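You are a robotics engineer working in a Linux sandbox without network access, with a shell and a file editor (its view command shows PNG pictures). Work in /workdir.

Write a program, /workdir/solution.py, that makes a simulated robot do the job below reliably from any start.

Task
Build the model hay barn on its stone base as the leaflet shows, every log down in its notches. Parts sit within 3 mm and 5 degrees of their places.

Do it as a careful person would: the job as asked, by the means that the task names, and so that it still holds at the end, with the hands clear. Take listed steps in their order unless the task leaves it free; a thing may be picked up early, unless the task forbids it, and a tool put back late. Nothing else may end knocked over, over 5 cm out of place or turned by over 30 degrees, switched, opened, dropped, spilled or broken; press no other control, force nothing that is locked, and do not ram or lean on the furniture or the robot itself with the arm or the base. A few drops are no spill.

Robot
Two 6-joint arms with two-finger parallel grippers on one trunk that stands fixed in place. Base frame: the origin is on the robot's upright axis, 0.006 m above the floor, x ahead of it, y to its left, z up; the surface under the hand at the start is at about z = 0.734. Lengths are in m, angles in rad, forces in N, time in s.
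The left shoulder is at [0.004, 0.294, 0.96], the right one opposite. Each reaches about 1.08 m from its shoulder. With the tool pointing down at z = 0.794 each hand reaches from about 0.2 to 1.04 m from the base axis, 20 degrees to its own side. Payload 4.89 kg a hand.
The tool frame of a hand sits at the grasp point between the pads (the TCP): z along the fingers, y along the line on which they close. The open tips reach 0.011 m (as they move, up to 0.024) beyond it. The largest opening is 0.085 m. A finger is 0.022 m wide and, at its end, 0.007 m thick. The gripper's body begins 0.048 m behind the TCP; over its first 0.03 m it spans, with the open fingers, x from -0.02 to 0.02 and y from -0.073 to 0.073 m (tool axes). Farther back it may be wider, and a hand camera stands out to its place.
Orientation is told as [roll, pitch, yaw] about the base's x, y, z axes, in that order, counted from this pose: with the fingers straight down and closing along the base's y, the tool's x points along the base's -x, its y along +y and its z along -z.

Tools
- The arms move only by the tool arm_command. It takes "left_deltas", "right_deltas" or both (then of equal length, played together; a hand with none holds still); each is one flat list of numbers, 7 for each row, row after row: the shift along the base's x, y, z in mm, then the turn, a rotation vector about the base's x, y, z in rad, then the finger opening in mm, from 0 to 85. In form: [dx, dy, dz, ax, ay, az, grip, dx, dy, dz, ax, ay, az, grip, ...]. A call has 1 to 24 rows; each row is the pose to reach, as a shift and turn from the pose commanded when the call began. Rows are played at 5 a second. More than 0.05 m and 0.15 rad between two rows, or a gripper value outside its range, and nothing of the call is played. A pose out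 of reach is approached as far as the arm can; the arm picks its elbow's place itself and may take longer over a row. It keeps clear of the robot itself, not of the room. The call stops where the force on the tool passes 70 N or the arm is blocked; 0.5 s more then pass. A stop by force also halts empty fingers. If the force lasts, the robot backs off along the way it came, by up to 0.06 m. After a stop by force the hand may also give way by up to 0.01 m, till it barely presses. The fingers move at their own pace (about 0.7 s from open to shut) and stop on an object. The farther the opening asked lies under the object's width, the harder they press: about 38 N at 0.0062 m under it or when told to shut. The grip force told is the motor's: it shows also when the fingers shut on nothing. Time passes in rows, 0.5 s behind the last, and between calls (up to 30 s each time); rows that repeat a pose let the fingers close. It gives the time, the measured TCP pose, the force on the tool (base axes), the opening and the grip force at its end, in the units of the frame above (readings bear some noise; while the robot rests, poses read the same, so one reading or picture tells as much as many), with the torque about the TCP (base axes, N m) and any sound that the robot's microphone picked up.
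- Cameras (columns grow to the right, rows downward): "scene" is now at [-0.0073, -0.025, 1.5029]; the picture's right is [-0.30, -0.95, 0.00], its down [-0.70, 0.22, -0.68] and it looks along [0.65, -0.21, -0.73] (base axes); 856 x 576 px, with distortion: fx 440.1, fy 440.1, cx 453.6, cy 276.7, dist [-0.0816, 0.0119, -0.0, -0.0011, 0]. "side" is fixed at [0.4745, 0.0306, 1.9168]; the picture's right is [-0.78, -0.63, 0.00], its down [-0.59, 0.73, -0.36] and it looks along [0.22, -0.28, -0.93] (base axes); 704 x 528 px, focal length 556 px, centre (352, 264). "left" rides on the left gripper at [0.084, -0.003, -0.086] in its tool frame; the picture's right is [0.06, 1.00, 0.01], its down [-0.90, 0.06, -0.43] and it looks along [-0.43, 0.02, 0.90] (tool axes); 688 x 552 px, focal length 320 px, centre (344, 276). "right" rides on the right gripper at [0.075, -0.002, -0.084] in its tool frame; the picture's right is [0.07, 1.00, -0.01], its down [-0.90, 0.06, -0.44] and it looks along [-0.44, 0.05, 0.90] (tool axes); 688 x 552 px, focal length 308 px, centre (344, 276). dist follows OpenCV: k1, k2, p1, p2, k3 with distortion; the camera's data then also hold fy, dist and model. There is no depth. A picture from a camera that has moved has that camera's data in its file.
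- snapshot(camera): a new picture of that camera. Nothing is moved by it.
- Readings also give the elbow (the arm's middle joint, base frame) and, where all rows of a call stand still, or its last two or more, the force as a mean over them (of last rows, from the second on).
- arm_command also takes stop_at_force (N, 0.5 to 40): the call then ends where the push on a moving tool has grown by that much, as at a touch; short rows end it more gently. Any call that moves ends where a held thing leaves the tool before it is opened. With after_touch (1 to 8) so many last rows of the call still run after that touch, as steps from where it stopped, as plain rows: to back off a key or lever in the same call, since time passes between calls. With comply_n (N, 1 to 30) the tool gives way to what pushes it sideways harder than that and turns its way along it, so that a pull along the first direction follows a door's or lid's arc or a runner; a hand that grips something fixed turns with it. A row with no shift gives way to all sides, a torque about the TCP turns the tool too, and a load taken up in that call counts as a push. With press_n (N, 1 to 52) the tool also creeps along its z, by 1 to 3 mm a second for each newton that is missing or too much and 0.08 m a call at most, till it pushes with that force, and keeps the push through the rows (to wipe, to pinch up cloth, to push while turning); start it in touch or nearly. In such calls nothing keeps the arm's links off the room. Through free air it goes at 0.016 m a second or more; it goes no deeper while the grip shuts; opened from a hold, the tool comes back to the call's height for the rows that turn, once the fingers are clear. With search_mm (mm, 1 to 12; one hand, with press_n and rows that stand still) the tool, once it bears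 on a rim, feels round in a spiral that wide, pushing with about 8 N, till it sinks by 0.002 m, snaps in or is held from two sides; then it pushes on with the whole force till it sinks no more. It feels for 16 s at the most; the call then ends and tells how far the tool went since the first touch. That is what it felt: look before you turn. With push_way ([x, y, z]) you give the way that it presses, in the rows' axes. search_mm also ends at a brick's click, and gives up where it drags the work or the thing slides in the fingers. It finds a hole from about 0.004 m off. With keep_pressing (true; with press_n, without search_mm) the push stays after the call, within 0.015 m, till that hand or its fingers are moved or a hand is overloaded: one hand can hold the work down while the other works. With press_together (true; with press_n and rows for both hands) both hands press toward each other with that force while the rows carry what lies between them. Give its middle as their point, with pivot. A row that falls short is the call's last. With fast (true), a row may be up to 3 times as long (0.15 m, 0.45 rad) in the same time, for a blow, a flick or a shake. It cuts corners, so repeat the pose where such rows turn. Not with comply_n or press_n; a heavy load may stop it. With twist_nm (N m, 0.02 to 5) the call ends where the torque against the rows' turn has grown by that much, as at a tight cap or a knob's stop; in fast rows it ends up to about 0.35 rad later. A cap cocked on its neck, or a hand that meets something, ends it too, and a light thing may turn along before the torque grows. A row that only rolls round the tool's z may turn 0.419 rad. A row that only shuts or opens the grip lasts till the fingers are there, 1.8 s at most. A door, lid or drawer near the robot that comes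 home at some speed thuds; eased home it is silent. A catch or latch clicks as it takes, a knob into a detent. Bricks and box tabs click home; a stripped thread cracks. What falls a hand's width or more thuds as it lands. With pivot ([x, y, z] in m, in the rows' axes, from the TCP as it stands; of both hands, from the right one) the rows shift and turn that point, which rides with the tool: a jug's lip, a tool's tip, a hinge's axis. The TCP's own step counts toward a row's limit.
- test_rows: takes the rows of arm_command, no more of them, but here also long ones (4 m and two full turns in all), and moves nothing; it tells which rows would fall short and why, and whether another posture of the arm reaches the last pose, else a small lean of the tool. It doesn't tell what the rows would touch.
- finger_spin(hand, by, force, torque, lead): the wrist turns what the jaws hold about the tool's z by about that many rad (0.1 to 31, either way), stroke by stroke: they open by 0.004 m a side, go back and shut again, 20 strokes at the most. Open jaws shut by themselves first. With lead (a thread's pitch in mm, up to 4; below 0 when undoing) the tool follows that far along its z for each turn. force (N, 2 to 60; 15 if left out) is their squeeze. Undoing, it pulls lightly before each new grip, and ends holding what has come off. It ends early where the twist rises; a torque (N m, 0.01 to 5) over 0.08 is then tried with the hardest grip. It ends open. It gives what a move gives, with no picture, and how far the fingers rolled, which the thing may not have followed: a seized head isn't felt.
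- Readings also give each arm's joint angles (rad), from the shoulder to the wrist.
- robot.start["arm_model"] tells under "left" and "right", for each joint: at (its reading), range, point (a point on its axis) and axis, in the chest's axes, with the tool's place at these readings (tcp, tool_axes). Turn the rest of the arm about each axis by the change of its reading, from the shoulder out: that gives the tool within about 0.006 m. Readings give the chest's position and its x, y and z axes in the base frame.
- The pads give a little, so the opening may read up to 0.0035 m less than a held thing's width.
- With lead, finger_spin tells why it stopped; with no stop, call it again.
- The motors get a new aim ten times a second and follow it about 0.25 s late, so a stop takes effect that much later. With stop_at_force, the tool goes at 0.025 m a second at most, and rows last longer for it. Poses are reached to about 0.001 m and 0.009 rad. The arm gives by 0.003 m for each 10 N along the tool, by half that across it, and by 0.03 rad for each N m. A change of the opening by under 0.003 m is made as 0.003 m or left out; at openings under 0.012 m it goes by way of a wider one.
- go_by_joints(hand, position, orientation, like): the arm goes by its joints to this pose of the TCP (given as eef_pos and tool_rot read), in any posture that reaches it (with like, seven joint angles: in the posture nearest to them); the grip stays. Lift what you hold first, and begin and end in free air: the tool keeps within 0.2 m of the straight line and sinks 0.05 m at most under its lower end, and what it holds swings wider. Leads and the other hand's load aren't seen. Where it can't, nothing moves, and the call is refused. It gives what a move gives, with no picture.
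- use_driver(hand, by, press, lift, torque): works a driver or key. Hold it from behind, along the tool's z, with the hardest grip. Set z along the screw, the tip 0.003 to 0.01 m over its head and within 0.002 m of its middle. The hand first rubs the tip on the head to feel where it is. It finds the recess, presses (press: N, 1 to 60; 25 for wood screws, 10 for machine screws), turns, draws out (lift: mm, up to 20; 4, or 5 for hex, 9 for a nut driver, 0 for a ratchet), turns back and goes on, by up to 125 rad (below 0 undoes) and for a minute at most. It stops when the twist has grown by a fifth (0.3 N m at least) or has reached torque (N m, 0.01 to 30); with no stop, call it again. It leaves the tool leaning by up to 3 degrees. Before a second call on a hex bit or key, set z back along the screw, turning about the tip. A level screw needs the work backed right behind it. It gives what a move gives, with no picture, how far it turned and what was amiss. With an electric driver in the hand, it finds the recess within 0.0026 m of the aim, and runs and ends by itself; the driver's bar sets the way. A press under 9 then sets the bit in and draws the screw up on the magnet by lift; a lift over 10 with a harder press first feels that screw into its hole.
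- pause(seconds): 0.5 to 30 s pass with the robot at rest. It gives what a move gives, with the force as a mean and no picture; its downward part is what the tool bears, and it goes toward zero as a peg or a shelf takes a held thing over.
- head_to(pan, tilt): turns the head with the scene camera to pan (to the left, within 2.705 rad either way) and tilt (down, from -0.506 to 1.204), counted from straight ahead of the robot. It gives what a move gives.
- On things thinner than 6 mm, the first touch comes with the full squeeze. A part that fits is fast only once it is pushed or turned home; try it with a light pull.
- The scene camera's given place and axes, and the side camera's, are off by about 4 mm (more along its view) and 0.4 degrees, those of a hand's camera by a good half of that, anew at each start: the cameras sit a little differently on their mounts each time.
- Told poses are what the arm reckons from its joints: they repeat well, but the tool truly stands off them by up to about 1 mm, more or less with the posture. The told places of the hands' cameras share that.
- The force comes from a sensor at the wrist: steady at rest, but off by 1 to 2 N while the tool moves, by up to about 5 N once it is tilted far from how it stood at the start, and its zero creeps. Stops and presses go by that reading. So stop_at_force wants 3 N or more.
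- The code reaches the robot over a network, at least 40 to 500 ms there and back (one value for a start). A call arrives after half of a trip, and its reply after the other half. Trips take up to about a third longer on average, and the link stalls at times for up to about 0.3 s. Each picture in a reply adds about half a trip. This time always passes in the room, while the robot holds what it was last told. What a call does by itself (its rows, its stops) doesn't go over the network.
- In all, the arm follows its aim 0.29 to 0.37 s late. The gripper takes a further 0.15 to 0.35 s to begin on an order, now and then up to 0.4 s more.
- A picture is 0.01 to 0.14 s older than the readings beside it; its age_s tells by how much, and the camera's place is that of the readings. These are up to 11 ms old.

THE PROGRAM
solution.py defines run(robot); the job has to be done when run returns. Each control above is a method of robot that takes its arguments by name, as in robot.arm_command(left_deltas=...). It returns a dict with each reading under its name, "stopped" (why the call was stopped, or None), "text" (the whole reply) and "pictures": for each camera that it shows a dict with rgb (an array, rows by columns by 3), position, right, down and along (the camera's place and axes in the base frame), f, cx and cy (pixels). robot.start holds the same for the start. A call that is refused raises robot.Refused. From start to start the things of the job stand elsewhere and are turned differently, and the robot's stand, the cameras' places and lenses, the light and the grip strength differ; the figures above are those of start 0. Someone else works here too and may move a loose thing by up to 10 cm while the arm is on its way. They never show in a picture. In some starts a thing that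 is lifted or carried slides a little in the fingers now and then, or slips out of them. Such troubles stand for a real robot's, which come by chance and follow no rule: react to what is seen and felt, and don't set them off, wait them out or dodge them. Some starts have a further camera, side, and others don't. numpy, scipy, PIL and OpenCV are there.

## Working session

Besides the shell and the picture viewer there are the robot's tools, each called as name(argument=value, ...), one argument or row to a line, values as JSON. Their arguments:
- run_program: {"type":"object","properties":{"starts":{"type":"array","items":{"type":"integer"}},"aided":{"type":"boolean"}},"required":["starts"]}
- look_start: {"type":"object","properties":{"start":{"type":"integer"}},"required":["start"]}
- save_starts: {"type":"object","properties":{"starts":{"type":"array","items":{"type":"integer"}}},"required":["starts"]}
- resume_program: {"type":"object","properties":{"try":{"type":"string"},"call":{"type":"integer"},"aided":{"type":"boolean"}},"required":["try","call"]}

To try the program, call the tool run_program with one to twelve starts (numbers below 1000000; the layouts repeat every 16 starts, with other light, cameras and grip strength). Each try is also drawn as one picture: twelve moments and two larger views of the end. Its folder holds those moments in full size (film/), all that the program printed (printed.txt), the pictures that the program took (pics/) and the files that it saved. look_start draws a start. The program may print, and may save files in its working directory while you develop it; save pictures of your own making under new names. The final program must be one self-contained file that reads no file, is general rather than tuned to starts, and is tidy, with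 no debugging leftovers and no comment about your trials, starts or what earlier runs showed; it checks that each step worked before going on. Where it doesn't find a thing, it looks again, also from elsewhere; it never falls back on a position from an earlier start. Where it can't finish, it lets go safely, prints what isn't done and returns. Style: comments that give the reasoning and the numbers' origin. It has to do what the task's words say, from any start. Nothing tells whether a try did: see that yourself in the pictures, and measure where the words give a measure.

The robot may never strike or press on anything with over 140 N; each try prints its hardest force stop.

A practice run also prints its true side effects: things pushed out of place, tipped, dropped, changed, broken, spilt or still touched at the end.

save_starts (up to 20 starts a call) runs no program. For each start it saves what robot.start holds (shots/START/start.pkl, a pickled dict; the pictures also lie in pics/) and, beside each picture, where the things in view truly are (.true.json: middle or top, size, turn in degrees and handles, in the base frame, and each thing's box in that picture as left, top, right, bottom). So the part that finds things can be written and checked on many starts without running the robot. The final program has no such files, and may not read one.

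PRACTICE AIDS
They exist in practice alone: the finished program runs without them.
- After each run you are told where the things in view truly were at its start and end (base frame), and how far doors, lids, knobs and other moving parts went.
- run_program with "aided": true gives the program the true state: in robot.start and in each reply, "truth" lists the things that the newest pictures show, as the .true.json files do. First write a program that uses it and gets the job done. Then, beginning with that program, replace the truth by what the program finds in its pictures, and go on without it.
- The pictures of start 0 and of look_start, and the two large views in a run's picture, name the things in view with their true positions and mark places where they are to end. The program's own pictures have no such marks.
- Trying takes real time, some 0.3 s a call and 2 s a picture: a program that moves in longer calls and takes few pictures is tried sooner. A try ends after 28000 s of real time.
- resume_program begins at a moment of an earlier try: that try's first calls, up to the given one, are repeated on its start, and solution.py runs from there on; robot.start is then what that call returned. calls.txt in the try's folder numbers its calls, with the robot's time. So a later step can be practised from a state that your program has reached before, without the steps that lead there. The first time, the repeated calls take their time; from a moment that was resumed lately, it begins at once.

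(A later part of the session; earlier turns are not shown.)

View /workdir/v/end040.png

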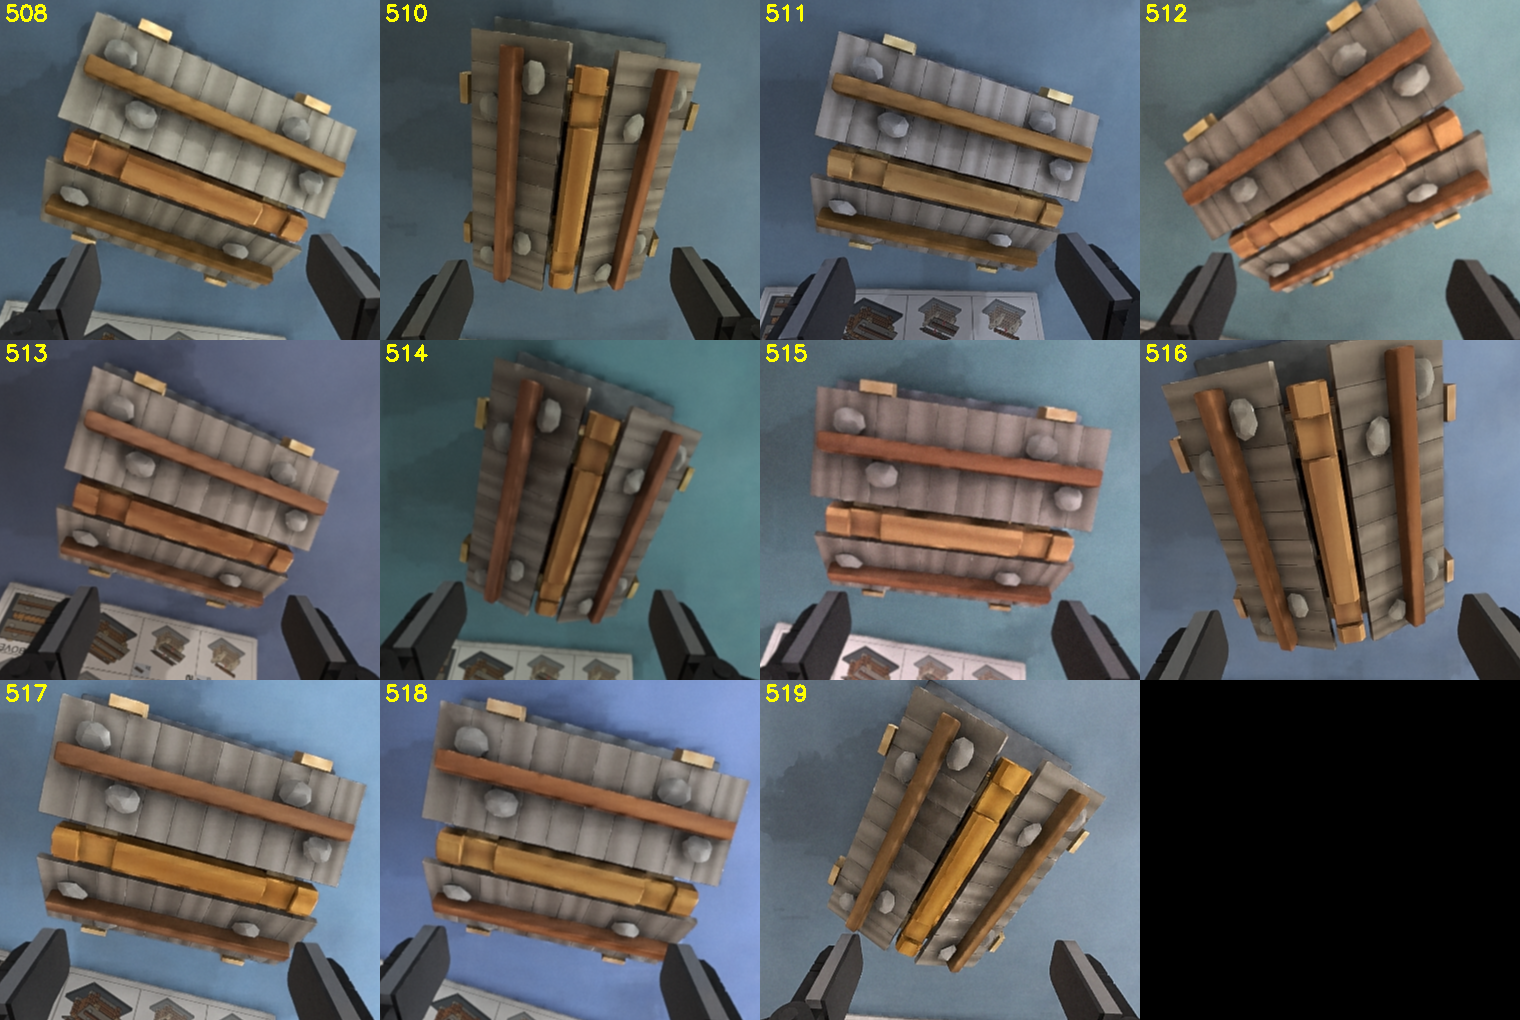

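run_program(
  starts=[520,521,522,523,524,525,526,527,529,533],
)

```text
start 520: the program ran to its end; ended at 879 s after 422 calls; force stops 0; side effects: none; picture: runs/042_start520/film.png
truly, at the start (base frame, m): barn base middle [0.7, -0.203, 0.754], turned -154.0 degrees; short log middle [0.964, -0.623, 0.749], turned -147.0 degrees; short log middle [0.932, -0.492, 0.749], turned 168.0 degrees; long log middle [0.594, -0.667, 0.749], turned -179.0 degrees; long log middle [0.722, -0.414, 0.749], turned 14.0 degrees; short log middle [0.604, -0.606, 0.749], turned 175.0 degrees; short log middle [0.67, 0.035, 0.749], turned 1.0 degrees; long log middle [0.826, -0.338, 0.749], turned -2.0 degrees; long log middle [0.651, 0.141, 0.749], turned 3.0 degrees; short log middle [0.753, -0.497, 0.749], turned -172.0 degrees; short log middle [0.673, -0.559, 0.749], turned -16.0 degrees; long log middle [0.767, -0.67, 0.749], turned 60.0 degrees; long log middle [0.67, 0.089, 0.749], turned -175.0 degrees; long log middle [0.727, -0.045, 0.749], turned 9.0 degrees; gable middle [0.73, 0.331, 0.76], turned -167.0 degrees; roof panel middle [1.022, 0.129, 0.748], turned -162.0 degrees
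truly, at the end (base frame, m): barn base middle [0.7, -0.203, 0.754], turned -154.0 degrees; short log middle [0.76, -0.174, 0.816], turned 116.0 degrees; short log middle [0.76, -0.174, 0.793], turned 116.0 degrees; long log middle [0.719, -0.243, 0.827], turned -154.0 degrees; long log middle [0.719, -0.242, 0.804], turned 26.0 degrees; short log middle [0.641, -0.232, 0.816], turned -64.0 degrees; short log middle [0.64, -0.231, 0.77], turned -64.0 degrees; long log middle [0.719, -0.242, 0.782], turned 26.0 degrees; long log middle [0.681, -0.163, 0.827], turned 26.0 degrees; short log middle [0.76, -0.174, 0.77], turned 116.0 degrees; short log middle [0.641, -0.232, 0.793], turned -64.0 degrees; long log middle [0.7, -0.204, 0.872], turned -154.0 degrees; long log middle [0.681, -0.163, 0.804], turned -154.0 degrees; long log middle [0.681, -0.163, 0.782], turned 26.0 degrees; gable middle [0.76, -0.175, 0.85], turned -64.0 degrees; roof panel middle [0.677, -0.155, 0.865], turned -154.0 degrees
a short log slipped out
a gable slipped out
The barn is built.

start 521: the program ran to its end; ended at 775 s after 354 calls; force stops 0; side effects: none; picture: runs/042_start521/film.png
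truly, at the start (base frame, m): barn base middle [0.641, -0.212, 0.755], turned 75.0 degrees; short log middle [0.662, -0.482, 0.749], turned -7.0 degrees; short log middle [0.879, -0.74, 0.749], turned 160.0 degrees; long log middle [0.792, -0.677, 0.749], turned 4.0 degrees; long log middle [0.867, -0.618, 0.749], turned -17.0 degrees; short log middle [0.841, -0.468, 0.749], turned -68.0 degrees; short log middle [0.613, -0.402, 0.749], turned -178.0 degrees; long log middle [0.644, -0.756, 0.749], turned 163.0 degrees; long log middle [0.717, 0.106, 0.749], turned -6.0 degrees; short log middle [0.747, 0.005, 0.749], turned -176.0 degrees; short log middle [0.767, 0.058, 0.749], turned -4.0 degrees; long log middle [0.693, -0.547, 0.749], turned -1.0 degrees; long log middle [0.556, -0.649, 0.749], turned -9.0 degrees; long log middle [0.745, -0.065, 0.749], turned -9.0 degrees; gable middle [0.796, 0.155, 0.761], turned -12.0 degrees; roof panel middle [0.991, 0.118, 0.748], turned -129.0 degrees
truly, at the end (base frame, m): barn base middle [0.641, -0.212, 0.755], turned 75.0 degrees; short log middle [0.624, -0.275, 0.794], turned -15.0 degrees; short log middle [0.658, -0.148, 0.816], turned 165.0 degrees; long log middle [0.599, -0.2, 0.828], turned 75.0 degrees; long log middle [0.684, -0.223, 0.828], turned 75.0 degrees; short log middle [0.624, -0.276, 0.816], turned -15.0 degrees; short log middle [0.624, -0.276, 0.771], turned 165.0 degrees; long log middle [0.641, -0.212, 0.873], turned -105.0 degrees; long log middle [0.598, -0.2, 0.782], turned -105.0 degrees; short log middle [0.658, -0.148, 0.771], turned 165.0 degrees; short log middle [0.658, -0.148, 0.794], turned -15.0 degrees; long log middle [0.683, -0.223, 0.805], turned 75.0 degrees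; long log middle [0.598, -0.2, 0.805], turned 75.0 degrees; long log middle [0.683, -0.223, 0.782], turned 75.0 degrees; gable middle [0.659, -0.148, 0.85], turned -15.0 degrees; roof panel middle [0.59, -0.198, 0.866], turned 74.0 degrees
The barn is built.

start 522: the program ran to its end; ended at 721 s after 376 calls; force stops 0; side effects: none; picture: runs/042_start522/film.png
truly, at the start (base frame, m): barn base middle [0.612, 0.061, 0.747], turned 13.0 degrees; short log middle [0.998, -0.243, 0.742], turned -14.0 degrees; short log middle [0.533, -0.251, 0.742], turned 179.0 degrees; long log middle [0.773, -0.465, 0.742], turned -156.0 degrees; long log middle [0.852, -0.178, 0.742], turned -81.0 degrees; short log middle [0.665, 0.406, 0.742], turned 3.0 degrees; short log middle [0.72, -0.406, 0.742], turned 9.0 degrees; long log middle [0.711, -0.131, 0.742], turned -3.0 degrees; long log middle [1.033, -0.432, 0.742], turned 174.0 degrees; short log middle [0.696, -0.179, 0.742], turned -9.0 degrees; short log middle [0.687, 0.225, 0.742], turned 180.0 degrees; long log middle [0.673, 0.338, 0.742], turned 9.0 degrees; long log middle [0.689, 0.271, 0.742], turned -1.0 degrees; long log middle [0.738, -0.299, 0.742], turned -163.0 degrees; gable middle [0.513, 0.302, 0.753], turned 78.0 degrees; roof panel middle [0.883, 0.397, 0.741], turned 92.0 degrees
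truly, at the end (base frame, m): barn base middle [0.612, 0.061, 0.747], turned 13.0 degrees; short log middle [0.677, 0.076, 0.808], turned 103.0 degrees; short log middle [0.548, 0.047, 0.786], turned 103.0 degrees; long log middle [0.622, 0.018, 0.82], turned -167.0 degrees; long log middle [0.623, 0.019, 0.797], turned 13.0 degrees; short log middle [0.677, 0.076, 0.786], turned -77.0 degrees; short log middle [0.548, 0.047, 0.808], turned 103.0 degrees; long log middle [0.622, 0.019, 0.774], turned 12.0 degrees; long log middle [0.603, 0.104, 0.82], turned -167.0 degrees; short log middle [0.548, 0.047, 0.763], turned -77.0 degrees; short log middle [0.677, 0.076, 0.763], turned 103.0 degrees; long log middle [0.603, 0.104, 0.797], turned 13.0 degrees; long log middle [0.603, 0.104, 0.774], turned 12.0 degrees; long log middle [0.612, 0.061, 0.865], turned 13.0 degrees; gable middle [0.548, 0.046, 0.842], turned 103.0 degrees; roof panel middle [0.601, 0.113, 0.858], turned 13.0 degrees
a long log slipped out
The barn is built.

start 523: the program ran to its end; ended at 723 s after 333 calls; force stops 0; side effects: none; picture: runs/042_start523/film.png
truly, at the start (base frame, m): barn base middle [0.654, -0.172, 0.759], turned -179.0 degrees; short log middle [0.984, -0.525, 0.754], turned 13.0 degrees; short log middle [0.777, -0.593, 0.754], turned -34.0 degrees; long log middle [0.777, -0.381, 0.754], turned 20.0 degrees; long log middle [0.81, -0.297, 0.754], turned 0.0 degrees; short log middle [0.691, 0.078, 0.754], turned -170.0 degrees; short log middle [0.619, -0.648, 0.754], turned 96.0 degrees; long log middle [1.059, -0.375, 0.754], turned -179.0 degrees; long log middle [0.744, 0.204, 0.754], turned 9.0 degrees; short log middle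 [0.964, -0.607, 0.754], turned 20.0 degrees; short log middle [0.682, 0.019, 0.754], turned 0.0 degrees; long log middle [0.699, 0.131, 0.754], turned 9.0 degrees; long log middle [1.041, -0.453, 0.754], turned 1.0 degrees; long log middle [0.76, -0.482, 0.754], turned -156.0 degrees; gable middle [0.749, 0.283, 0.765], turned 23.0 degrees; roof panel middle [0.966, 0.283, 0.753], turned -105.0 degrees
truly, at the end (base frame, m): barn base middle [0.654, -0.172, 0.759], turned -179.0 degrees; short log middle [0.72, -0.171, 0.82], turned 91.0 degrees; short log middle [0.72, -0.17, 0.798], turned 91.0 degrees; long log middle [0.655, -0.216, 0.809], turned 1.0 degrees; long log middle [0.655, -0.215, 0.786], turned 1.0 degrees; short log middle [0.588, -0.172, 0.775], turned 91.0 degrees; short log middle [0.588, -0.172, 0.798], turned -89.0 degrees; long log middle [0.654, -0.172, 0.877], turned -179.0 degrees; long log middle [0.654, -0.127, 0.809], turned 1.0 degrees; short log middle [0.588, -0.173, 0.82], turned 91.0 degrees; short log middle [0.72, -0.17, 0.775], turned -89.0 degrees; long log middle [0.654, -0.127, 0.786], turned 1.0 degrees; long log middle [0.654, -0.128, 0.832], turned 1.0 degrees; long log middle [0.655, -0.215, 0.832], turned -179.0 degrees; gable middle [0.588, -0.173, 0.854], turned -89.0 degrees; roof panel middle [0.655, -0.225, 0.87], turned -179.0 degrees
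The barn is built.

start 524: the program ran to its end; ended at 742 s after 362 calls; force stops 0; side effects: none; picture: runs/042_start524/film.png
truly, at the start (base frame, m): barn base middle [0.768, -0.139, 0.749], turned -105.0 degrees; short log middle [0.894, -0.574, 0.743], turned 69.0 degrees; short log middle [0.773, 0.056, 0.743], turned 178.0 degrees; long log middle [1.025, -0.42, 0.743], turned -29.0 degrees; long log middle [0.692, -0.37, 0.743], turned 165.0 degrees; short log middle [0.686, 0.125, 0.743], turned 26.0 degrees; short log middle [0.569, -0.494, 0.743], turned 25.0 degrees; long log middle [0.688, -0.31, 0.743], turned -13.0 degrees; long log middle [0.831, 0.2, 0.743], turned -8.0 degrees; short log middle [0.918, -0.459, 0.743], turned 5.0 degrees; short log middle [0.722, -0.467, 0.743], turned -10.0 degrees; long log middle [0.823, 0.367, 0.743], turned -180.0 degrees; long log middle [1.09, -0.543, 0.743], turned -151.0 degrees; long log middle [0.715, -0.556, 0.743], turned 177.0 degrees; gable middle [0.882, 0.242, 0.754], turned -5.0 degrees; roof panel middle [0.973, 0.038, 0.742], turned -91.0 degrees
truly, at the end (base frame, m): barn base middle [0.768, -0.139, 0.749], turned -105.0 degrees; short log middle [0.785, -0.075, 0.81], turned -15.0 degrees; short log middle [0.785, -0.075, 0.765], turned 165.0 degrees; long log middle [0.811, -0.15, 0.822], turned 75.0 degrees; long log middle [0.811, -0.151, 0.776], turned -105.0 degrees; short log middle [0.785, -0.075, 0.788], turned -15.0 degrees; short log middle [0.751, -0.203, 0.81], turned -15.0 degrees; long log middle [0.726, -0.128, 0.776], turned 75.0 degrees; long log middle [0.725, -0.128, 0.799], turned -105.0 degrees; short log middle [0.751,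 -0.203, 0.788], turned -15.0 degrees; short log middle [0.751, -0.203, 0.765], turned -15.0 degrees; long log middle [0.725, -0.128, 0.822], turned 75.0 degrees; long log middle [0.768, -0.139, 0.867], turned -105.0 degrees; long log middle [0.81, -0.15, 0.799], turned -105.0 degrees; gable middle [0.785, -0.075, 0.844], turned -14.0 degrees; roof panel middle [0.82, -0.153, 0.86], turned 75.0 degrees
The barn is built.

start 525: the program ran to its end; ended at 619 s after 324 calls; force stops 0; side effects: none; picture: runs/042_start525/film.png
truly, at the start (base frame, m): barn base middle [0.656, -0.274, 0.763], turned -5.0 degrees; short log middle [0.843, -0.522, 0.758], turned 50.0 degrees; short log middle [0.724, 0.074, 0.758], turned 3.0 degrees; long log middle [0.648, -0.629, 0.758], turned 8.0 degrees; long log middle [0.661, -0.502, 0.758], turned -18.0 degrees; short log middle [0.65, -0.565, 0.758], turned 2.0 degrees; short log middle [0.559, -0.736, 0.758], turned -132.0 degrees; long log middle [0.589, -0.407, 0.758], turned -16.0 degrees; long log middle [0.829, -0.749, 0.758], turned 148.0 degrees; short log middle [0.937, -0.7, 0.758], turned -86.0 degrees; short log middle [0.712, -0.855, 0.758], turned 3.0 degrees; long log middle [0.709, -0.007, 0.758], turned -10.0 degrees; long log middle [0.714, -0.05, 0.758], turned -11.0 degrees; long log middle [0.745, -0.138, 0.758], turned -11.0 degrees; gable middle [0.747, 0.145, 0.769], turned -12.0 degrees; roof panel middle [0.969, 0.021, 0.757], turned -41.0 degrees
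truly, at the end (base frame, m): barn base middle [0.656, -0.274, 0.763], turned -5.0 degrees; short log middle [0.721, -0.28, 0.802], turned 85.0 degrees; short log middle [0.59, -0.268, 0.78], turned -95.0 degrees; long log middle [0.652, -0.318, 0.836], turned -5.0 degrees; long log middle [0.652, -0.318, 0.814], turned -5.0 degrees; short log middle [0.722, -0.28, 0.78], turned 85.0 degrees; short log middle [0.59, -0.268, 0.802], turned 85.0 degrees; long log middle [0.652, -0.318, 0.791], turned -5.0 degrees; long log middle [0.656, -0.274, 0.881], turned 174.0 degrees; short log middle [0.59, -0.268, 0.825], turned 85.0 degrees; short log middle [0.721, -0.28, 0.825], turned 85.0 degrees; long log middle [0.66, -0.23, 0.836], turned -5.0 degrees; long log middle [0.66, -0.23, 0.814], turned -6.0 degrees; long log middle [0.66, -0.23, 0.791], turned -5.0 degrees; gable middle [0.59, -0.268, 0.859], turned -95.0 degrees; roof panel middle [0.651, -0.327, 0.875], turned -5.0 degrees
The barn is built.

start 526: the program ran to its end; ended at 644 s after 316 calls; force stops 0; side effects: none; picture: runs/042_start526/film.png
truly, at the start (base frame, m): barn base middle [0.603, -0.153, 0.755], turned 3.0 degrees; short log middle [0.691, 0.137, 0.75], turned 9.0 degrees; short log middle [0.739, -0.437, 0.75], turned -16.0 degrees; long log middle [0.512, -0.51, 0.75], turned -5.0 degrees; long log middle [0.702, -0.362, 0.75], turned -18.0 degrees; short log middle [0.855, -0.644, 0.75], turned 87.0 degrees; short log middle [0.706, -0.576, 0.75], turned -16.0 degrees; long log middle [0.724, -0.296, 0.75], turned -8.0 degrees; long log middle [0.688, 0.182, 0.75], turned 4.0 degrees; short log middle [0.931, -0.376, 0.75], turned -10.0 degrees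; short log middle [0.715, -0.501, 0.75], turned -2.0 degrees; long log middle [0.909, -0.527, 0.75], turned 167.0 degrees; long log middle [0.716, 0.069, 0.75], turned 9.0 degrees; long log middle [0.721, -0.004, 0.75], turned -2.0 degrees; gable middle [0.695, 0.284, 0.761], turned -19.0 degrees; roof panel middle [0.905, 0.134, 0.749], turned -105.0 degrees
truly, at the end (base frame, m): barn base middle [0.603, -0.153, 0.755], turned 3.0 degrees; short log middle [0.669, -0.15, 0.771], turned -87.0 degrees; short log middle [0.537, -0.157, 0.771], turned 93.0 degrees; long log middle [0.605, -0.197, 0.828], turned 3.0 degrees; long log middle [0.605, -0.197, 0.805], turned 3.0 degrees; short log middle [0.536, -0.156, 0.817], turned -87.0 degrees; short log middle [0.668, -0.15, 0.817], turned 93.0 degrees; long log middle [0.605, -0.197, 0.783], turned 3.0 degrees; long log middle [0.6, -0.11, 0.828], turned 3.0 degrees; short log middle [0.669, -0.15, 0.794], turned 93.0 degrees; short log middle [0.537, -0.157, 0.794], turned 93.0 degrees; long log middle [0.603, -0.153, 0.873], turned -178.0 degrees; long log middle [0.6, -0.109, 0.805], turned 3.0 degrees; long log middle [0.601, -0.109, 0.783], turned 3.0 degrees; gable middle [0.668, -0.15, 0.851], turned -87.0 degrees; roof panel middle [0.604, -0.207, 0.867], turned 3.0 degrees
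The barn is built.

start 527: the program ran to its end; ended at 795 s after 342 calls; force stops 0; side effects: none; picture: runs/042_start527/film.png
truly, at the start (base frame, m): barn base middle [0.812, -0.164, 0.764], turned -102.0 degrees; short log middle [0.794, -0.709, 0.759], turned 81.0 degrees; short log middle [0.692, -0.689, 0.759], turned 79.0 degrees; long log middle [0.703, -0.516, 0.759], turned -168.0 degrees; long log middle [0.719, -0.414, 0.759], turned -5.0 degrees; short log middle [0.838, -0.385, 0.759], turned 170.0 degrees; short log middle [0.798, -0.583, 0.759], turned -25.0 degrees; long log middle [0.942, -0.681, 0.759], turned 69.0 degrees; long log middle [0.974, -0.55, 0.759], turned 173.0 degrees; short log middle [1.025, -0.461, 0.759], turned -21.0 degrees; short log middle [0.706, 0.087, 0.759], turned -16.0 degrees; long log middle [0.935, 0.347, 0.759], turned -179.0 degrees; long log middle [0.758, 0.021, 0.759], turned 0.0 degrees; long log middle [0.64, -0.116, 0.759], turned 64.0 degrees; gable middle [0.793, 0.157, 0.77], turned -8.0 degrees; roof panel middle [1.05, 0.137, 0.758], turned 157.0 degrees
truly, at the end (base frame, m): barn base middle [0.812, -0.164, 0.764], turned -102.0 degrees; short log middle [0.798, -0.228, 0.826], turned 168.0 degrees; short log middle [0.827, -0.099, 0.803], turned 168.0 degrees; long log middle [0.855, -0.173, 0.815], turned -103.0 degrees; long log middle [0.77, -0.154, 0.815], turned 77.0 degrees; short log middle [0.798, -0.228, 0.781], turned 168.0 degrees; short log middle [0.798, -0.228, 0.803], turned -12.0 degrees; long log middle [0.812, -0.164, 0.882], turned 78.0 degrees; long log middle [0.855, -0.173, 0.837], turned -102.0 degrees; short log middle [0.827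, -0.1, 0.826], turned -12.0 degrees; short log middle [0.826, -0.099, 0.781], turned -12.0 degrees; long log middle [0.769, -0.154, 0.837], turned 78.0 degrees; long log middle [0.855, -0.173, 0.792], turned 78.0 degrees; long log middle [0.769, -0.154, 0.792], turned 78.0 degrees; gable middle [0.826, -0.099, 0.86], turned -13.0 degrees; roof panel middle [0.864, -0.176, 0.876], turned -102.0 degrees
The barn is built.

start 529: the program ran to its end; ended at 722 s after 338 calls; force stops 0; side effects: none; picture: runs/042_start529/film.png
truly, at the start (base frame, m): barn base middle [0.745, -0.024, 0.754], turned -88.0 degrees; short log middle [1.091, -0.401, 0.749], turned -32.0 degrees; short log middle [0.707, -0.503, 0.749], turned 13.0 degrees; long log middle [0.806, -0.308, 0.749], turned 8.0 degrees; long log middle [0.746, 0.166, 0.749], turned 9.0 degrees; short log middle [0.764, -0.187, 0.749], turned 171.0 degrees; short log middle [0.725, -0.253, 0.749], turned 177.0 degrees; long log middle [0.749, 0.243, 0.749], turned 5.0 degrees; long log middle [0.481, 0.287, 0.749], turned 4.0 degrees; short log middle [1.025, -0.28, 0.749], turned -152.0 degrees; short log middle [0.577, 0.079, 0.749], turned -116.0 degrees; long log middle [0.959, -0.461, 0.749], turned -59.0 degrees; long log middle [0.75, -0.418, 0.749], turned 179.0 degrees; long log middle [0.567, -0.407, 0.749], turned 41.0 degrees; gable middle [0.689, 0.452, 0.76], turned 162.0 degrees; roof panel middle [0.962, 0.356, 0.748], turned -30.0 degrees
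truly, at the end (base frame, m): barn base middle [0.745, -0.024, 0.754], turned -88.0 degrees; short log middle [0.743, 0.042, 0.815], turned 1.0 degrees; short log middle [0.743, 0.042, 0.793], turned 1.0 degrees; long log middle [0.789, -0.023, 0.804], turned 92.0 degrees; long log middle [0.701, -0.025, 0.781], turned -88.0 degrees; short log middle [0.747, -0.09, 0.77], turned -178.0 degrees; short log middle [0.747, -0.09, 0.793], turned -179.0 degrees; long log middle [0.789, -0.023, 0.781], turned -88.0 degrees; long log middle [0.701, -0.025, 0.804], turned -89.0 degrees; short log middle [0.747, -0.09, 0.815], turned -179.0 degrees; short log middle [0.743, 0.042, 0.77], turned -178.0 degrees; long log middle [0.745, -0.024, 0.872], turned 92.0 degrees; long log middle [0.701, -0.025, 0.827], turned -88.0 degrees; long log middle [0.79, -0.023, 0.827], turned 92.0 degrees; gable middle [0.747, -0.09, 0.849], turned -178.0 degrees; roof panel middle [0.692, -0.025, 0.865], turned -88.0 degrees
The barn is built.

start 533: the program ran to its end; ended at 963 s after 463 calls; force stops 0; side effects: none; picture: runs/042_start533/film.png
truly, at the start (base frame, m): barn base middle [0.848, -0.06, 0.753], turned -86.0 degrees; short log middle [0.823, 0.112, 0.748], turned -163.0 degrees; short log middle [0.743, -0.509, 0.748], turned 65.0 degrees; long log middle [0.676, 0.019, 0.748], turned -73.0 degrees; long log middle [0.765, -0.258, 0.748], turned 1.0 degrees; short log middle [1.07, -0.456, 0.748], turned 9.0 degrees; short log middle [0.945, -0.42, 0.748], turned 106.0 degrees; long log middle [0.791, -0.342, 0.748], turned -9.0 degrees; long log middle [0.841, 0.253, 0.748], turned -8.0 degrees; short log middle [0.831, 0.211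, 0.748], turned 173.0 degrees; short log middle [0.895, -0.612, 0.748], turned -170.0 degrees; long log middle [0.866, 0.443, 0.748], turned -168.0 degrees; long log middle [0.781, -0.409, 0.748], turned 1.0 degrees; long log middle [1.089, -0.514, 0.748], turned -176.0 degrees; gable middle [0.848, 0.31, 0.759], turned -4.0 degrees; roof panel middle [1.09, 0.338, 0.747], turned -122.0 degrees
truly, at the end (base frame, m): barn base middle [0.848, -0.06, 0.753], turned -86.0 degrees; short log middle [0.844, 0.005, 0.769], turned -176.0 degrees; short log middle [0.852, -0.127, 0.792], turned 3.0 degrees; long log middle [0.848, -0.061, 0.871], turned 94.0 degrees; long log middle [0.804, -0.064, 0.78], turned 93.0 degrees; short log middle [0.844, 0.005, 0.814], turned 3.0 degrees; short log middle [0.852, -0.126, 0.769], turned -176.0 degrees; long log middle [0.892, -0.058, 0.78], turned 93.0 degrees; long log middle [0.804, -0.063, 0.803], turned -87.0 degrees; short log middle [0.844, 0.005, 0.792], turned -177.0 degrees; short log middle [0.852, -0.126, 0.814], turned -176.0 degrees; long log middle [0.804, -0.063, 0.826], turned 94.0 degrees; long log middle [0.892, -0.058, 0.803], turned 93.0 degrees; long log middle [0.891, -0.058, 0.826], turned -86.0 degrees; gable middle [0.843, 0.005, 0.848], turned 4.0 degrees; roof panel middle [0.794, -0.064, 0.864], turned 94.0 degrees
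a long log slipped out
a short log slipped out
a long log slipped out
the long log is 2.3 mm off its place
a long log slipped out
The barn is built.
```

```bash
cd /workdir && ls && cmp solution.py final_v2.py && echo same && cat dev/t62.py && ls dev/end0* && cat dev/end040.txt
```

```text
__pycache__
dev
final_v1.py
final_v2.py
ls_start.py
mk.sh
mkfinal.sh
mont.py
pics
plot_layouts.py
runs
shots
solution.py
src
src_v1
src_v2
src_v3
src_v4
src_v5
src_v6
src_v7
start0
v
same
exec(open('/workdir/dev/dv.py').read())
np.set_printoptions(precision=1)
run=sys.argv[1]
N={'S':[(s*66,0,z) for s in(1,-1) for z in(32.5,55.1,77.7)],'L':[(0,s*44,z) for s in(1,-1) for z in(43.8,66.4,89)]+[(0,0,134)],'G':[(66,0,111.5),(-66,0,111.5)],'P':[(0,53.5,127.3),(0,-53.5,127.3)]}
built=[(BASE,SAME)]+[(s,T) for s,ss in STEPS for T in ss];ims=[]
for l in open(f'dev/end{run}.txt'):
    st,l=l.split(' ',1);E=[(e.split()[0],np.array(e.split()[1:],float)) for e in l.split(';')]
    b=E[0][1];B=flatpose(b[0],b[1],b[2]-16,b[3]);err=[];used=set()
    for k,e in E[1:]:
        d=norm(np.array(N[k])-apply(inv(B),e[:3]),axis=1);used.add((k,d.argmin()));err.append((round(d.min(),1),k,abs((e[3]-b[3]-90*(k in 'SG')+90)%180-90)))
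    fs=sorted(glob.glob(f'runs/{run}_start{st}/pics/*.png'),key=lambda f:int(os.path.basename(f).split('_')[0]))[-5:];h=fs[-1].split('_')[-1][:-4];m=mounts(st)[h]
    v=View(loadpng(f'runs/{run}_start{st}/pics/000_{h}.png'),m);pads=[(pad_edges(85.3),SAME)]
    s,_=fit([v],pads,best_of(v,pads,SAME,grid((14,1),(14,1),(22,1))),(3,3,3,.003,.003,.003),reach=(3,2,2))
    V=[]
    for f in fs:
        p=loadpng(f);tool=camera_pose(p)@inv(m);V.append(View(p,tool@inv(s)@m,tool=tool))
    T,_=fit(V,built,best_of(V[0],built,B,grid((4,1),(4,1))),(2,2,2,.003,.003,.01))
    T,_=fit(V,built[:1],T,(2,2,.1,1e-4,1e-4,.01),[(a,T@P) for a,P in built[1:]]);o=[]
    for i in range(13,18):
        oth=[(a,T@P) for j,(a,P) in enumerate(built) if j!=i];a,P=built[i]
        Q,sup=fit(V,[(a,SAME)],best_of(V[0],[(a,SAME)],T@P,grid((12 if a is PANEL else 3,1),(2,1)),oth),(3,3,3 if i>14 else .3,*[.03 if i>14 else .003]*2,.03),oth)
        o.append(f"{a.name[0]} {norm(apply(Q-T@P,a.middle)):.1f}/{norm(turn_between(Q,T@P))/DEG:.1f} ({sup:.2f})")
    print(st,'truth:',*([len(used),'seats, worst',max(err)[0],max(err)[1],max(e[2] for e in err),'deg'] if err else []),'| pictures:',' '.join(o),flush=True)
    u,w=np.rint(V[0].project(apply(T,Z*90))).astype(int);im=cv2.getRectSubPix(V[0].picture['rgb'][...,::-1].copy(),(380,340),(float(u),float(w)));cv2.putText(im,st,(5,20),0,.7,(0,255,255),2);ims.append(im)
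ims+=[0*ims[0]]*(-len(ims)%4);cv2.imwrite(f'v/end{run}.png',np.vstack([np.hstack(ims[i:i+4]) for i in range(0,len(ims),4)]))
dev/end040.txt
508 B 768 -139 749 -105;S 785 -76 810 -15;S 784 -75 765 165;L 811 -150 822 75;L 810 -150 776 -105;S 785 -75 788 -15;S 751 -203 810 -15;L 725 -127 776 75;L 725 -128 799 -105;S 750 -203 788 -15;S 750 -203 765 -15;L 725 -128 822 75;L 768 -140 867 -104;L 810 -151 799 -105;G 784 -75 844 -15;P 716 -125 860 75
510 B 603 -153 755 3;S 668 -150 771 -87;S 537 -156 771 93;L 604 -197 805 3;L 604 -197 783 3;S 536 -156 817 -87;S 668 -150 817 93;L 603 -153 873 3;L 600 -109 828 3;S 668 -150 794 93;S 536 -156 794 93;L 605 -197 828 -177;L 600 -109 805 3;L 600 -109 783 3;G 668 -149 851 -87;P 605 -206 867 3
511 B 812 -164 764 -102;S 798 -228 826 167;S 827 -99 803 167;L 856 -173 815 -103;L 770 -154 815 77;S 798 -229 781 168;S 798 -229 803 -13;L 812 -164 882 -103;L 855 -174 837 -103;S 827 -100 826 -13;S 827 -100 781 -13;L 769 -154 837 77;L 855 -174 792 78;L 769 -154 792 78;G 826 -99 860 -13;P 864 -176 876 -103
512 B 599 -148 750 135;S 552 -102 767 -134;S 646 -194 789 46;L 629 -116 823 135;L 567 -179 823 135;S 645 -195 812 45;S 551 -101 789 46;L 568 -179 801 135;L 598 -148 868 -45;S 552 -102 812 -135;S 646 -195 767 -135;L 568 -180 778 -44;L 629 -117 778 -44;L 629 -117 801 -45;G 551 -102 846 -135;P 561 -186 862 -45
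513 B 745 -24 754 -88;S 743 42 815 2;S 743 42 793 2;L 789 -22 804 92;L 701 -25 781 -88;S 747 -90 770 -178;S 748 -90 793 -178;L 789 -22 781 -88;L 701 -26 804 -88;S 748 -90 815 -178;S 743 42 770 -178;L 745 -24 872 92;L 701 -26 827 -88;L 789 -22 827 92;G 748 -90 849 -178;P 692 -25 865 -88
514 B 658 -166 754 -2;S 724 -169 793 88;S 592 -164 770 88;L 656 -210 827 178;L 659 -122 804 178;S 724 -168 815 -92;S 592 -164 815 88;L 657 -210 804 178;L 657 -166 872 178;S 592 -164 793 -92;S 724 -169 770 88;L 659 -122 827 -2;L 657 -210 781 -2;L 660 -122 781 -2;G 723 -169 849 -92;P 660 -113 865 178
515 B 696 -103 748 -82;S 706 -168 810 -172;S 706 -168 787 8;L 653 -109 799 -82;L 740 -96 776 -82;S 687 -37 765 8;S 687 -37 810 8;L 740 -97 799 -82;L 653 -108 776 98;S 687 -37 787 -172;S 706 -168 765 8;L 653 -109 821 -82;L 697 -103 866 -82;L 740 -97 821 -82;G 688 -38 844 8;P 644 -111 860 -82
516 B 699 -224 749 12;S 635 -238 766 102;S 635 -238 811 -78;L 708 -268 800 12;L 690 -182 800 12;S 635 -238 788 -78;S 764 -211 788 -78;L 709 -268 777 12;L 700 -225 867 11;S 764 -212 811 102;S 764 -211 766 -78;L 691 -182 822 12;L 709 -268 822 12;L 691 -182 777 12;G 635 -238 845 -78;P 686 -173 861 12
517 B 847 -60 753 -86;S 843 5 769 -176;S 851 -126 792 4;L 803 -64 780 -86;L 891 -58 780 94;S 843 6 814 4;S 851 -126 769 -176;L 803 -63 803 94;L 802 -63 826 -86;S 843 5 792 -176;S 851 -126 814 -176;L 890 -57 826 94;L 891 -57 803 94;L 846 -60 871 -86;G 842 5 848 4;P 793 -64 864 94
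518 B 710 -114 749 -85;S 704 -49 766 -175;S 715 -180 811 4;L 666 -117 822 95;L 710 -114 867 -86;S 705 -49 788 4;S 715 -180 766 5;L 666 -118 777 94;L 754 -111 822 94;S 714 -180 788 4;S 705 -49 811 4;L 754 -111 800 -86;L 753 -111 777 -86;L 666 -118 800 -86;G 705 -48 845 4;P 657 -118 861 94
519 B 598 -173 766 -18;S 661 -193 828 -107;S 660 -193 782 -108;L 597 -173 884 -17;L 584 -215 816 -18;S 535 -153 828 -107;S 535 -153 805 72;L 584 -215 794 -18;L 611 -131 839 163;S 535 -153 782 72;S 661 -193 805 72;L 611 -131 816 162;L 611 -131 794 -18;L 585 -215 839 163;G 535 -154 862 -107;P 581 -224 877 -17
```

save_starts(
  starts=[520,521,522,523,524,525,526,527,529,533],
)

```text
shots/520: start.pkl, pics/000_scene.true.json, pics/000_right.true.json, pics/000_left.true.json, pics/000_side.true.json
shots/521: start.pkl, pics/000_scene.true.json, pics/000_right.true.json, pics/000_left.true.json, pics/000_side.true.json
shots/522: start.pkl, pics/000_scene.true.json, pics/000_right.true.json, pics/000_left.true.json, pics/000_side.true.json
shots/523: start.pkl, pics/000_scene.true.json, pics/000_right.true.json, pics/000_left.true.json, pics/000_side.true.json
shots/524: start.pkl, pics/000_scene.true.json, pics/000_right.true.json, pics/000_left.true.json, pics/000_side.true.json
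shots/525: start.pkl, pics/000_scene.true.json, pics/000_right.true.json, pics/000_left.true.json, pics/000_side.true.json
shots/526: start.pkl, pics/000_scene.true.json, pics/000_right.true.json, pics/000_left.true.json, pics/000_side.true.json
shots/527: start.pkl, pics/000_scene.true.json, pics/000_right.true.json, pics/000_left.true.json, pics/000_side.true.json
shots/529: start.pkl, pics/000_scene.true.json, pics/000_right.true.json, pics/000_left.true.json, pics/000_side.true.json
shots/533: start.pkl, pics/000_scene.true.json, pics/000_right.true.json, pics/000_left.true.json, pics/000_side.true.json
```

```bash
cd /workdir && cat > dev/end042.txt <<'EOF'
520 B 700 -203 754 -154;P 677 -155 865 -154
521 B 641 -212 755 75;P 590 -198 866 74
522 B 612 61 747 13;P 601 113 858 13
523 B 654 -172 759 -179;P 655 -225 870 -179
524 B 768 -139 749 -105;P 820 -153 860 75
525 B 656 -274 763 -5;P 651 -327 875 -5
526 B 603 -153 755 3;P 604 -207 867 3
527 B 812 -164 764 -102;P 864 -176 876 -102
529 B 745 -24 754 -88;P 692 -25 865 -88
533 B 848 -60 753 -86;P 794 -64 864 94
EOF
OMP_NUM_THREADS=1 python dev/t62.py 042; ls runs | tail -12; ls runs/042_start520; for d in runs/042_start*; do echo $d; cat $d/printed.txt; done
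```

```text
520 truth: 1 seats, worst 0.5 P 0.0 deg | pictures: g 0.7/0.2 (0.88) g 0.5/0.3 (0.93) l 0.6/0.3 (0.84) r 0.7/0.3 (0.77) r 1.3/0.3 (0.83)
521 truth: 1 seats, worst 0.8 P 1.0 deg | pictures: g 0.7/0.2 (0.94) g 0.6/0.2 (0.94) l 0.6/0.1 (0.87) r 0.9/0.2 (0.82) r 1.1/0.1 (0.83)
522 truth: 1 seats, worst 1.1 P 0.0 deg | pictures: g 0.8/0.1 (0.90) g 1.0/0.3 (0.92) l 1.0/0.4 (0.84) r 1.2/0.3 (0.81) r 1.1/0.2 (0.76)
523 truth: 1 seats, worst 0.6 P 0.0 deg | pictures: g 0.5/0.1 (0.93) g 0.5/0.1 (0.88) l 0.7/0.2 (0.84) r 0.8/0.4 (0.78) r 1.0/0.4 (0.79)
524 truth: 1 seats, worst 0.5 P 0.0 deg | pictures: g 1.0/0.4 (0.93) g 1.1/0.5 (0.90) l 1.0/0.3 (0.86) r 0.9/0.2 (0.80) r 0.8/0.4 (0.78)
525 truth: 1 seats, worst 0.8 P 0.0 deg | pictures: g 0.7/0.2 (0.90) g 0.7/0.1 (0.91) l 0.4/0.9 (0.88) r 0.5/0.2 (0.83) r 0.9/0.5 (0.75)
526 truth: 1 seats, worst 2.0 P 0.0 deg | pictures: g 0.5/0.1 (0.89) g 0.8/0.1 (0.89) l 0.7/0.5 (0.88) r 0.6/0.6 (0.84) r 1.3/0.0 (0.82)
527 truth: 1 seats, worst 1.2 P 0.0 deg | pictures: g 1.2/0.1 (0.97) g 1.3/0.3 (0.92) l 1.3/0.7 (0.85) r 1.7/0.6 (0.89) r 1.7/0.5 (0.84)
529 truth: 1 seats, worst 1.0 P 0.0 deg | pictures: g 1.0/0.2 (0.85) g 0.8/0.3 (0.87) l 0.9/0.3 (0.81) r 1.1/0.2 (0.83) r 0.6/0.2 (0.83)
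533 truth: 1 seats, worst 0.7 P 0.0 deg | pictures: g 0.5/0.2 (0.96) g 0.4/0.4 (0.93) l 0.6/0.7 (0.82) r 1.9/0.1 (0.92) r 0.5/0.1 (0.89)
040_start518
040_start519
042_start520
042_start521
042_start522
042_start523
042_start524
042_start525
042_start526
042_start527
042_start529
042_start533
calls.txt
film
film.png
pics
printed.txt
solution.py
runs/042_start520
a short log slipped out
a gable slipped out
The barn is built.
runs/042_start521
The barn is built.
runs/042_start522
a long log slipped out
The barn is built.
runs/042_start523
The barn is built.
runs/042_start524
The barn is built.
runs/042_start525
The barn is built.
runs/042_start526
The barn is built.
runs/042_start527
The barn is built.
runs/042_start529
The barn is built.
runs/042_start533
a long log slipped out
a short log slipped out
a long log slipped out
the long log is 2.3 mm off its place
a long log slipped out
The barn is built.
```

View /workdir/v/end042.png

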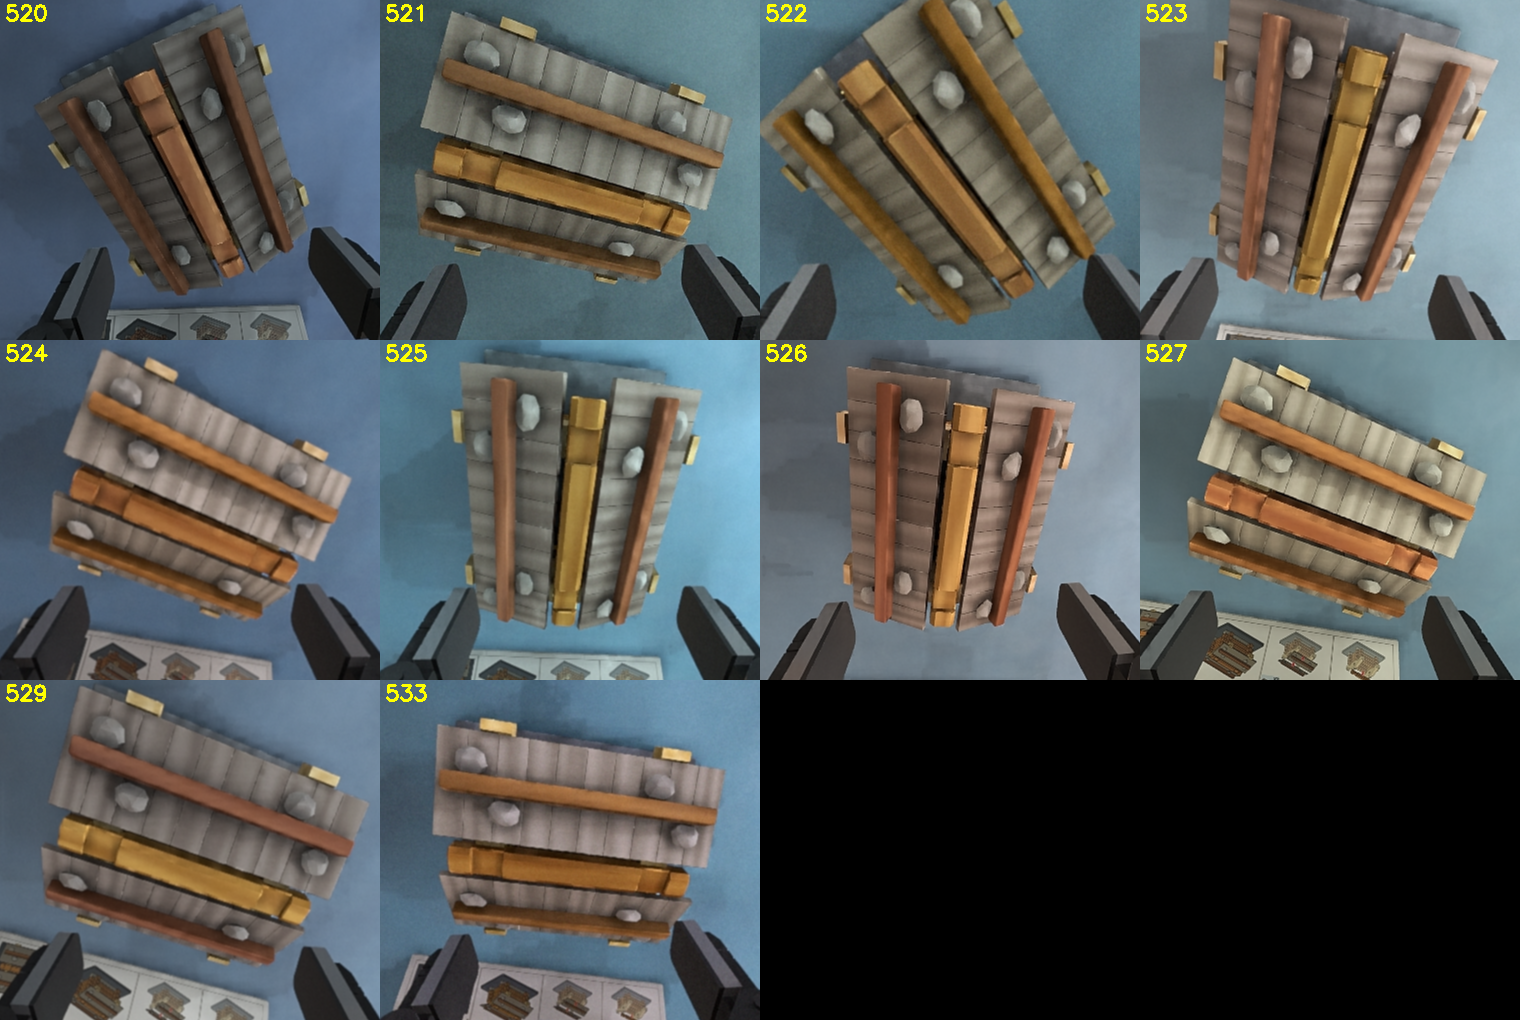

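```bash
cd /workdir && for d in runs/040_start* runs/041_start* runs/042_start*; do cmp -s $d/solution.py solution.py && echo "$d same $(grep -c 'slipped out' $d/printed.txt)" || echo "$d differs"; done; for d in runs/03[89]_start*; do cmp -s $d/solution.py solution.py && echo "$d same"; done; grep -nE "open\(|imwrite|LOG_|truth|pickle|np\.load|np\.save" solution.py; wc -l solution.py
```

```text
runs/040_start508 same 1
runs/040_start510 same 3
runs/040_start511 same 0
runs/040_start512 same 0
runs/040_start513 same 0
runs/040_start514 same 2
runs/040_start515 same 0
runs/040_start516 same 1
runs/040_start517 same 0
runs/040_start518 same 0
runs/040_start519 same 0
runs/041_start* differs
runs/042_start520 same 2
runs/042_start521 same 0
runs/042_start522 same 1
runs/042_start523 same 0
runs/042_start524 same 0
runs/042_start525 same 0
runs/042_start526 same 0
runs/042_start527 same 0
runs/042_start529 same 0
runs/042_start533 same 4
2080 solution.py
```

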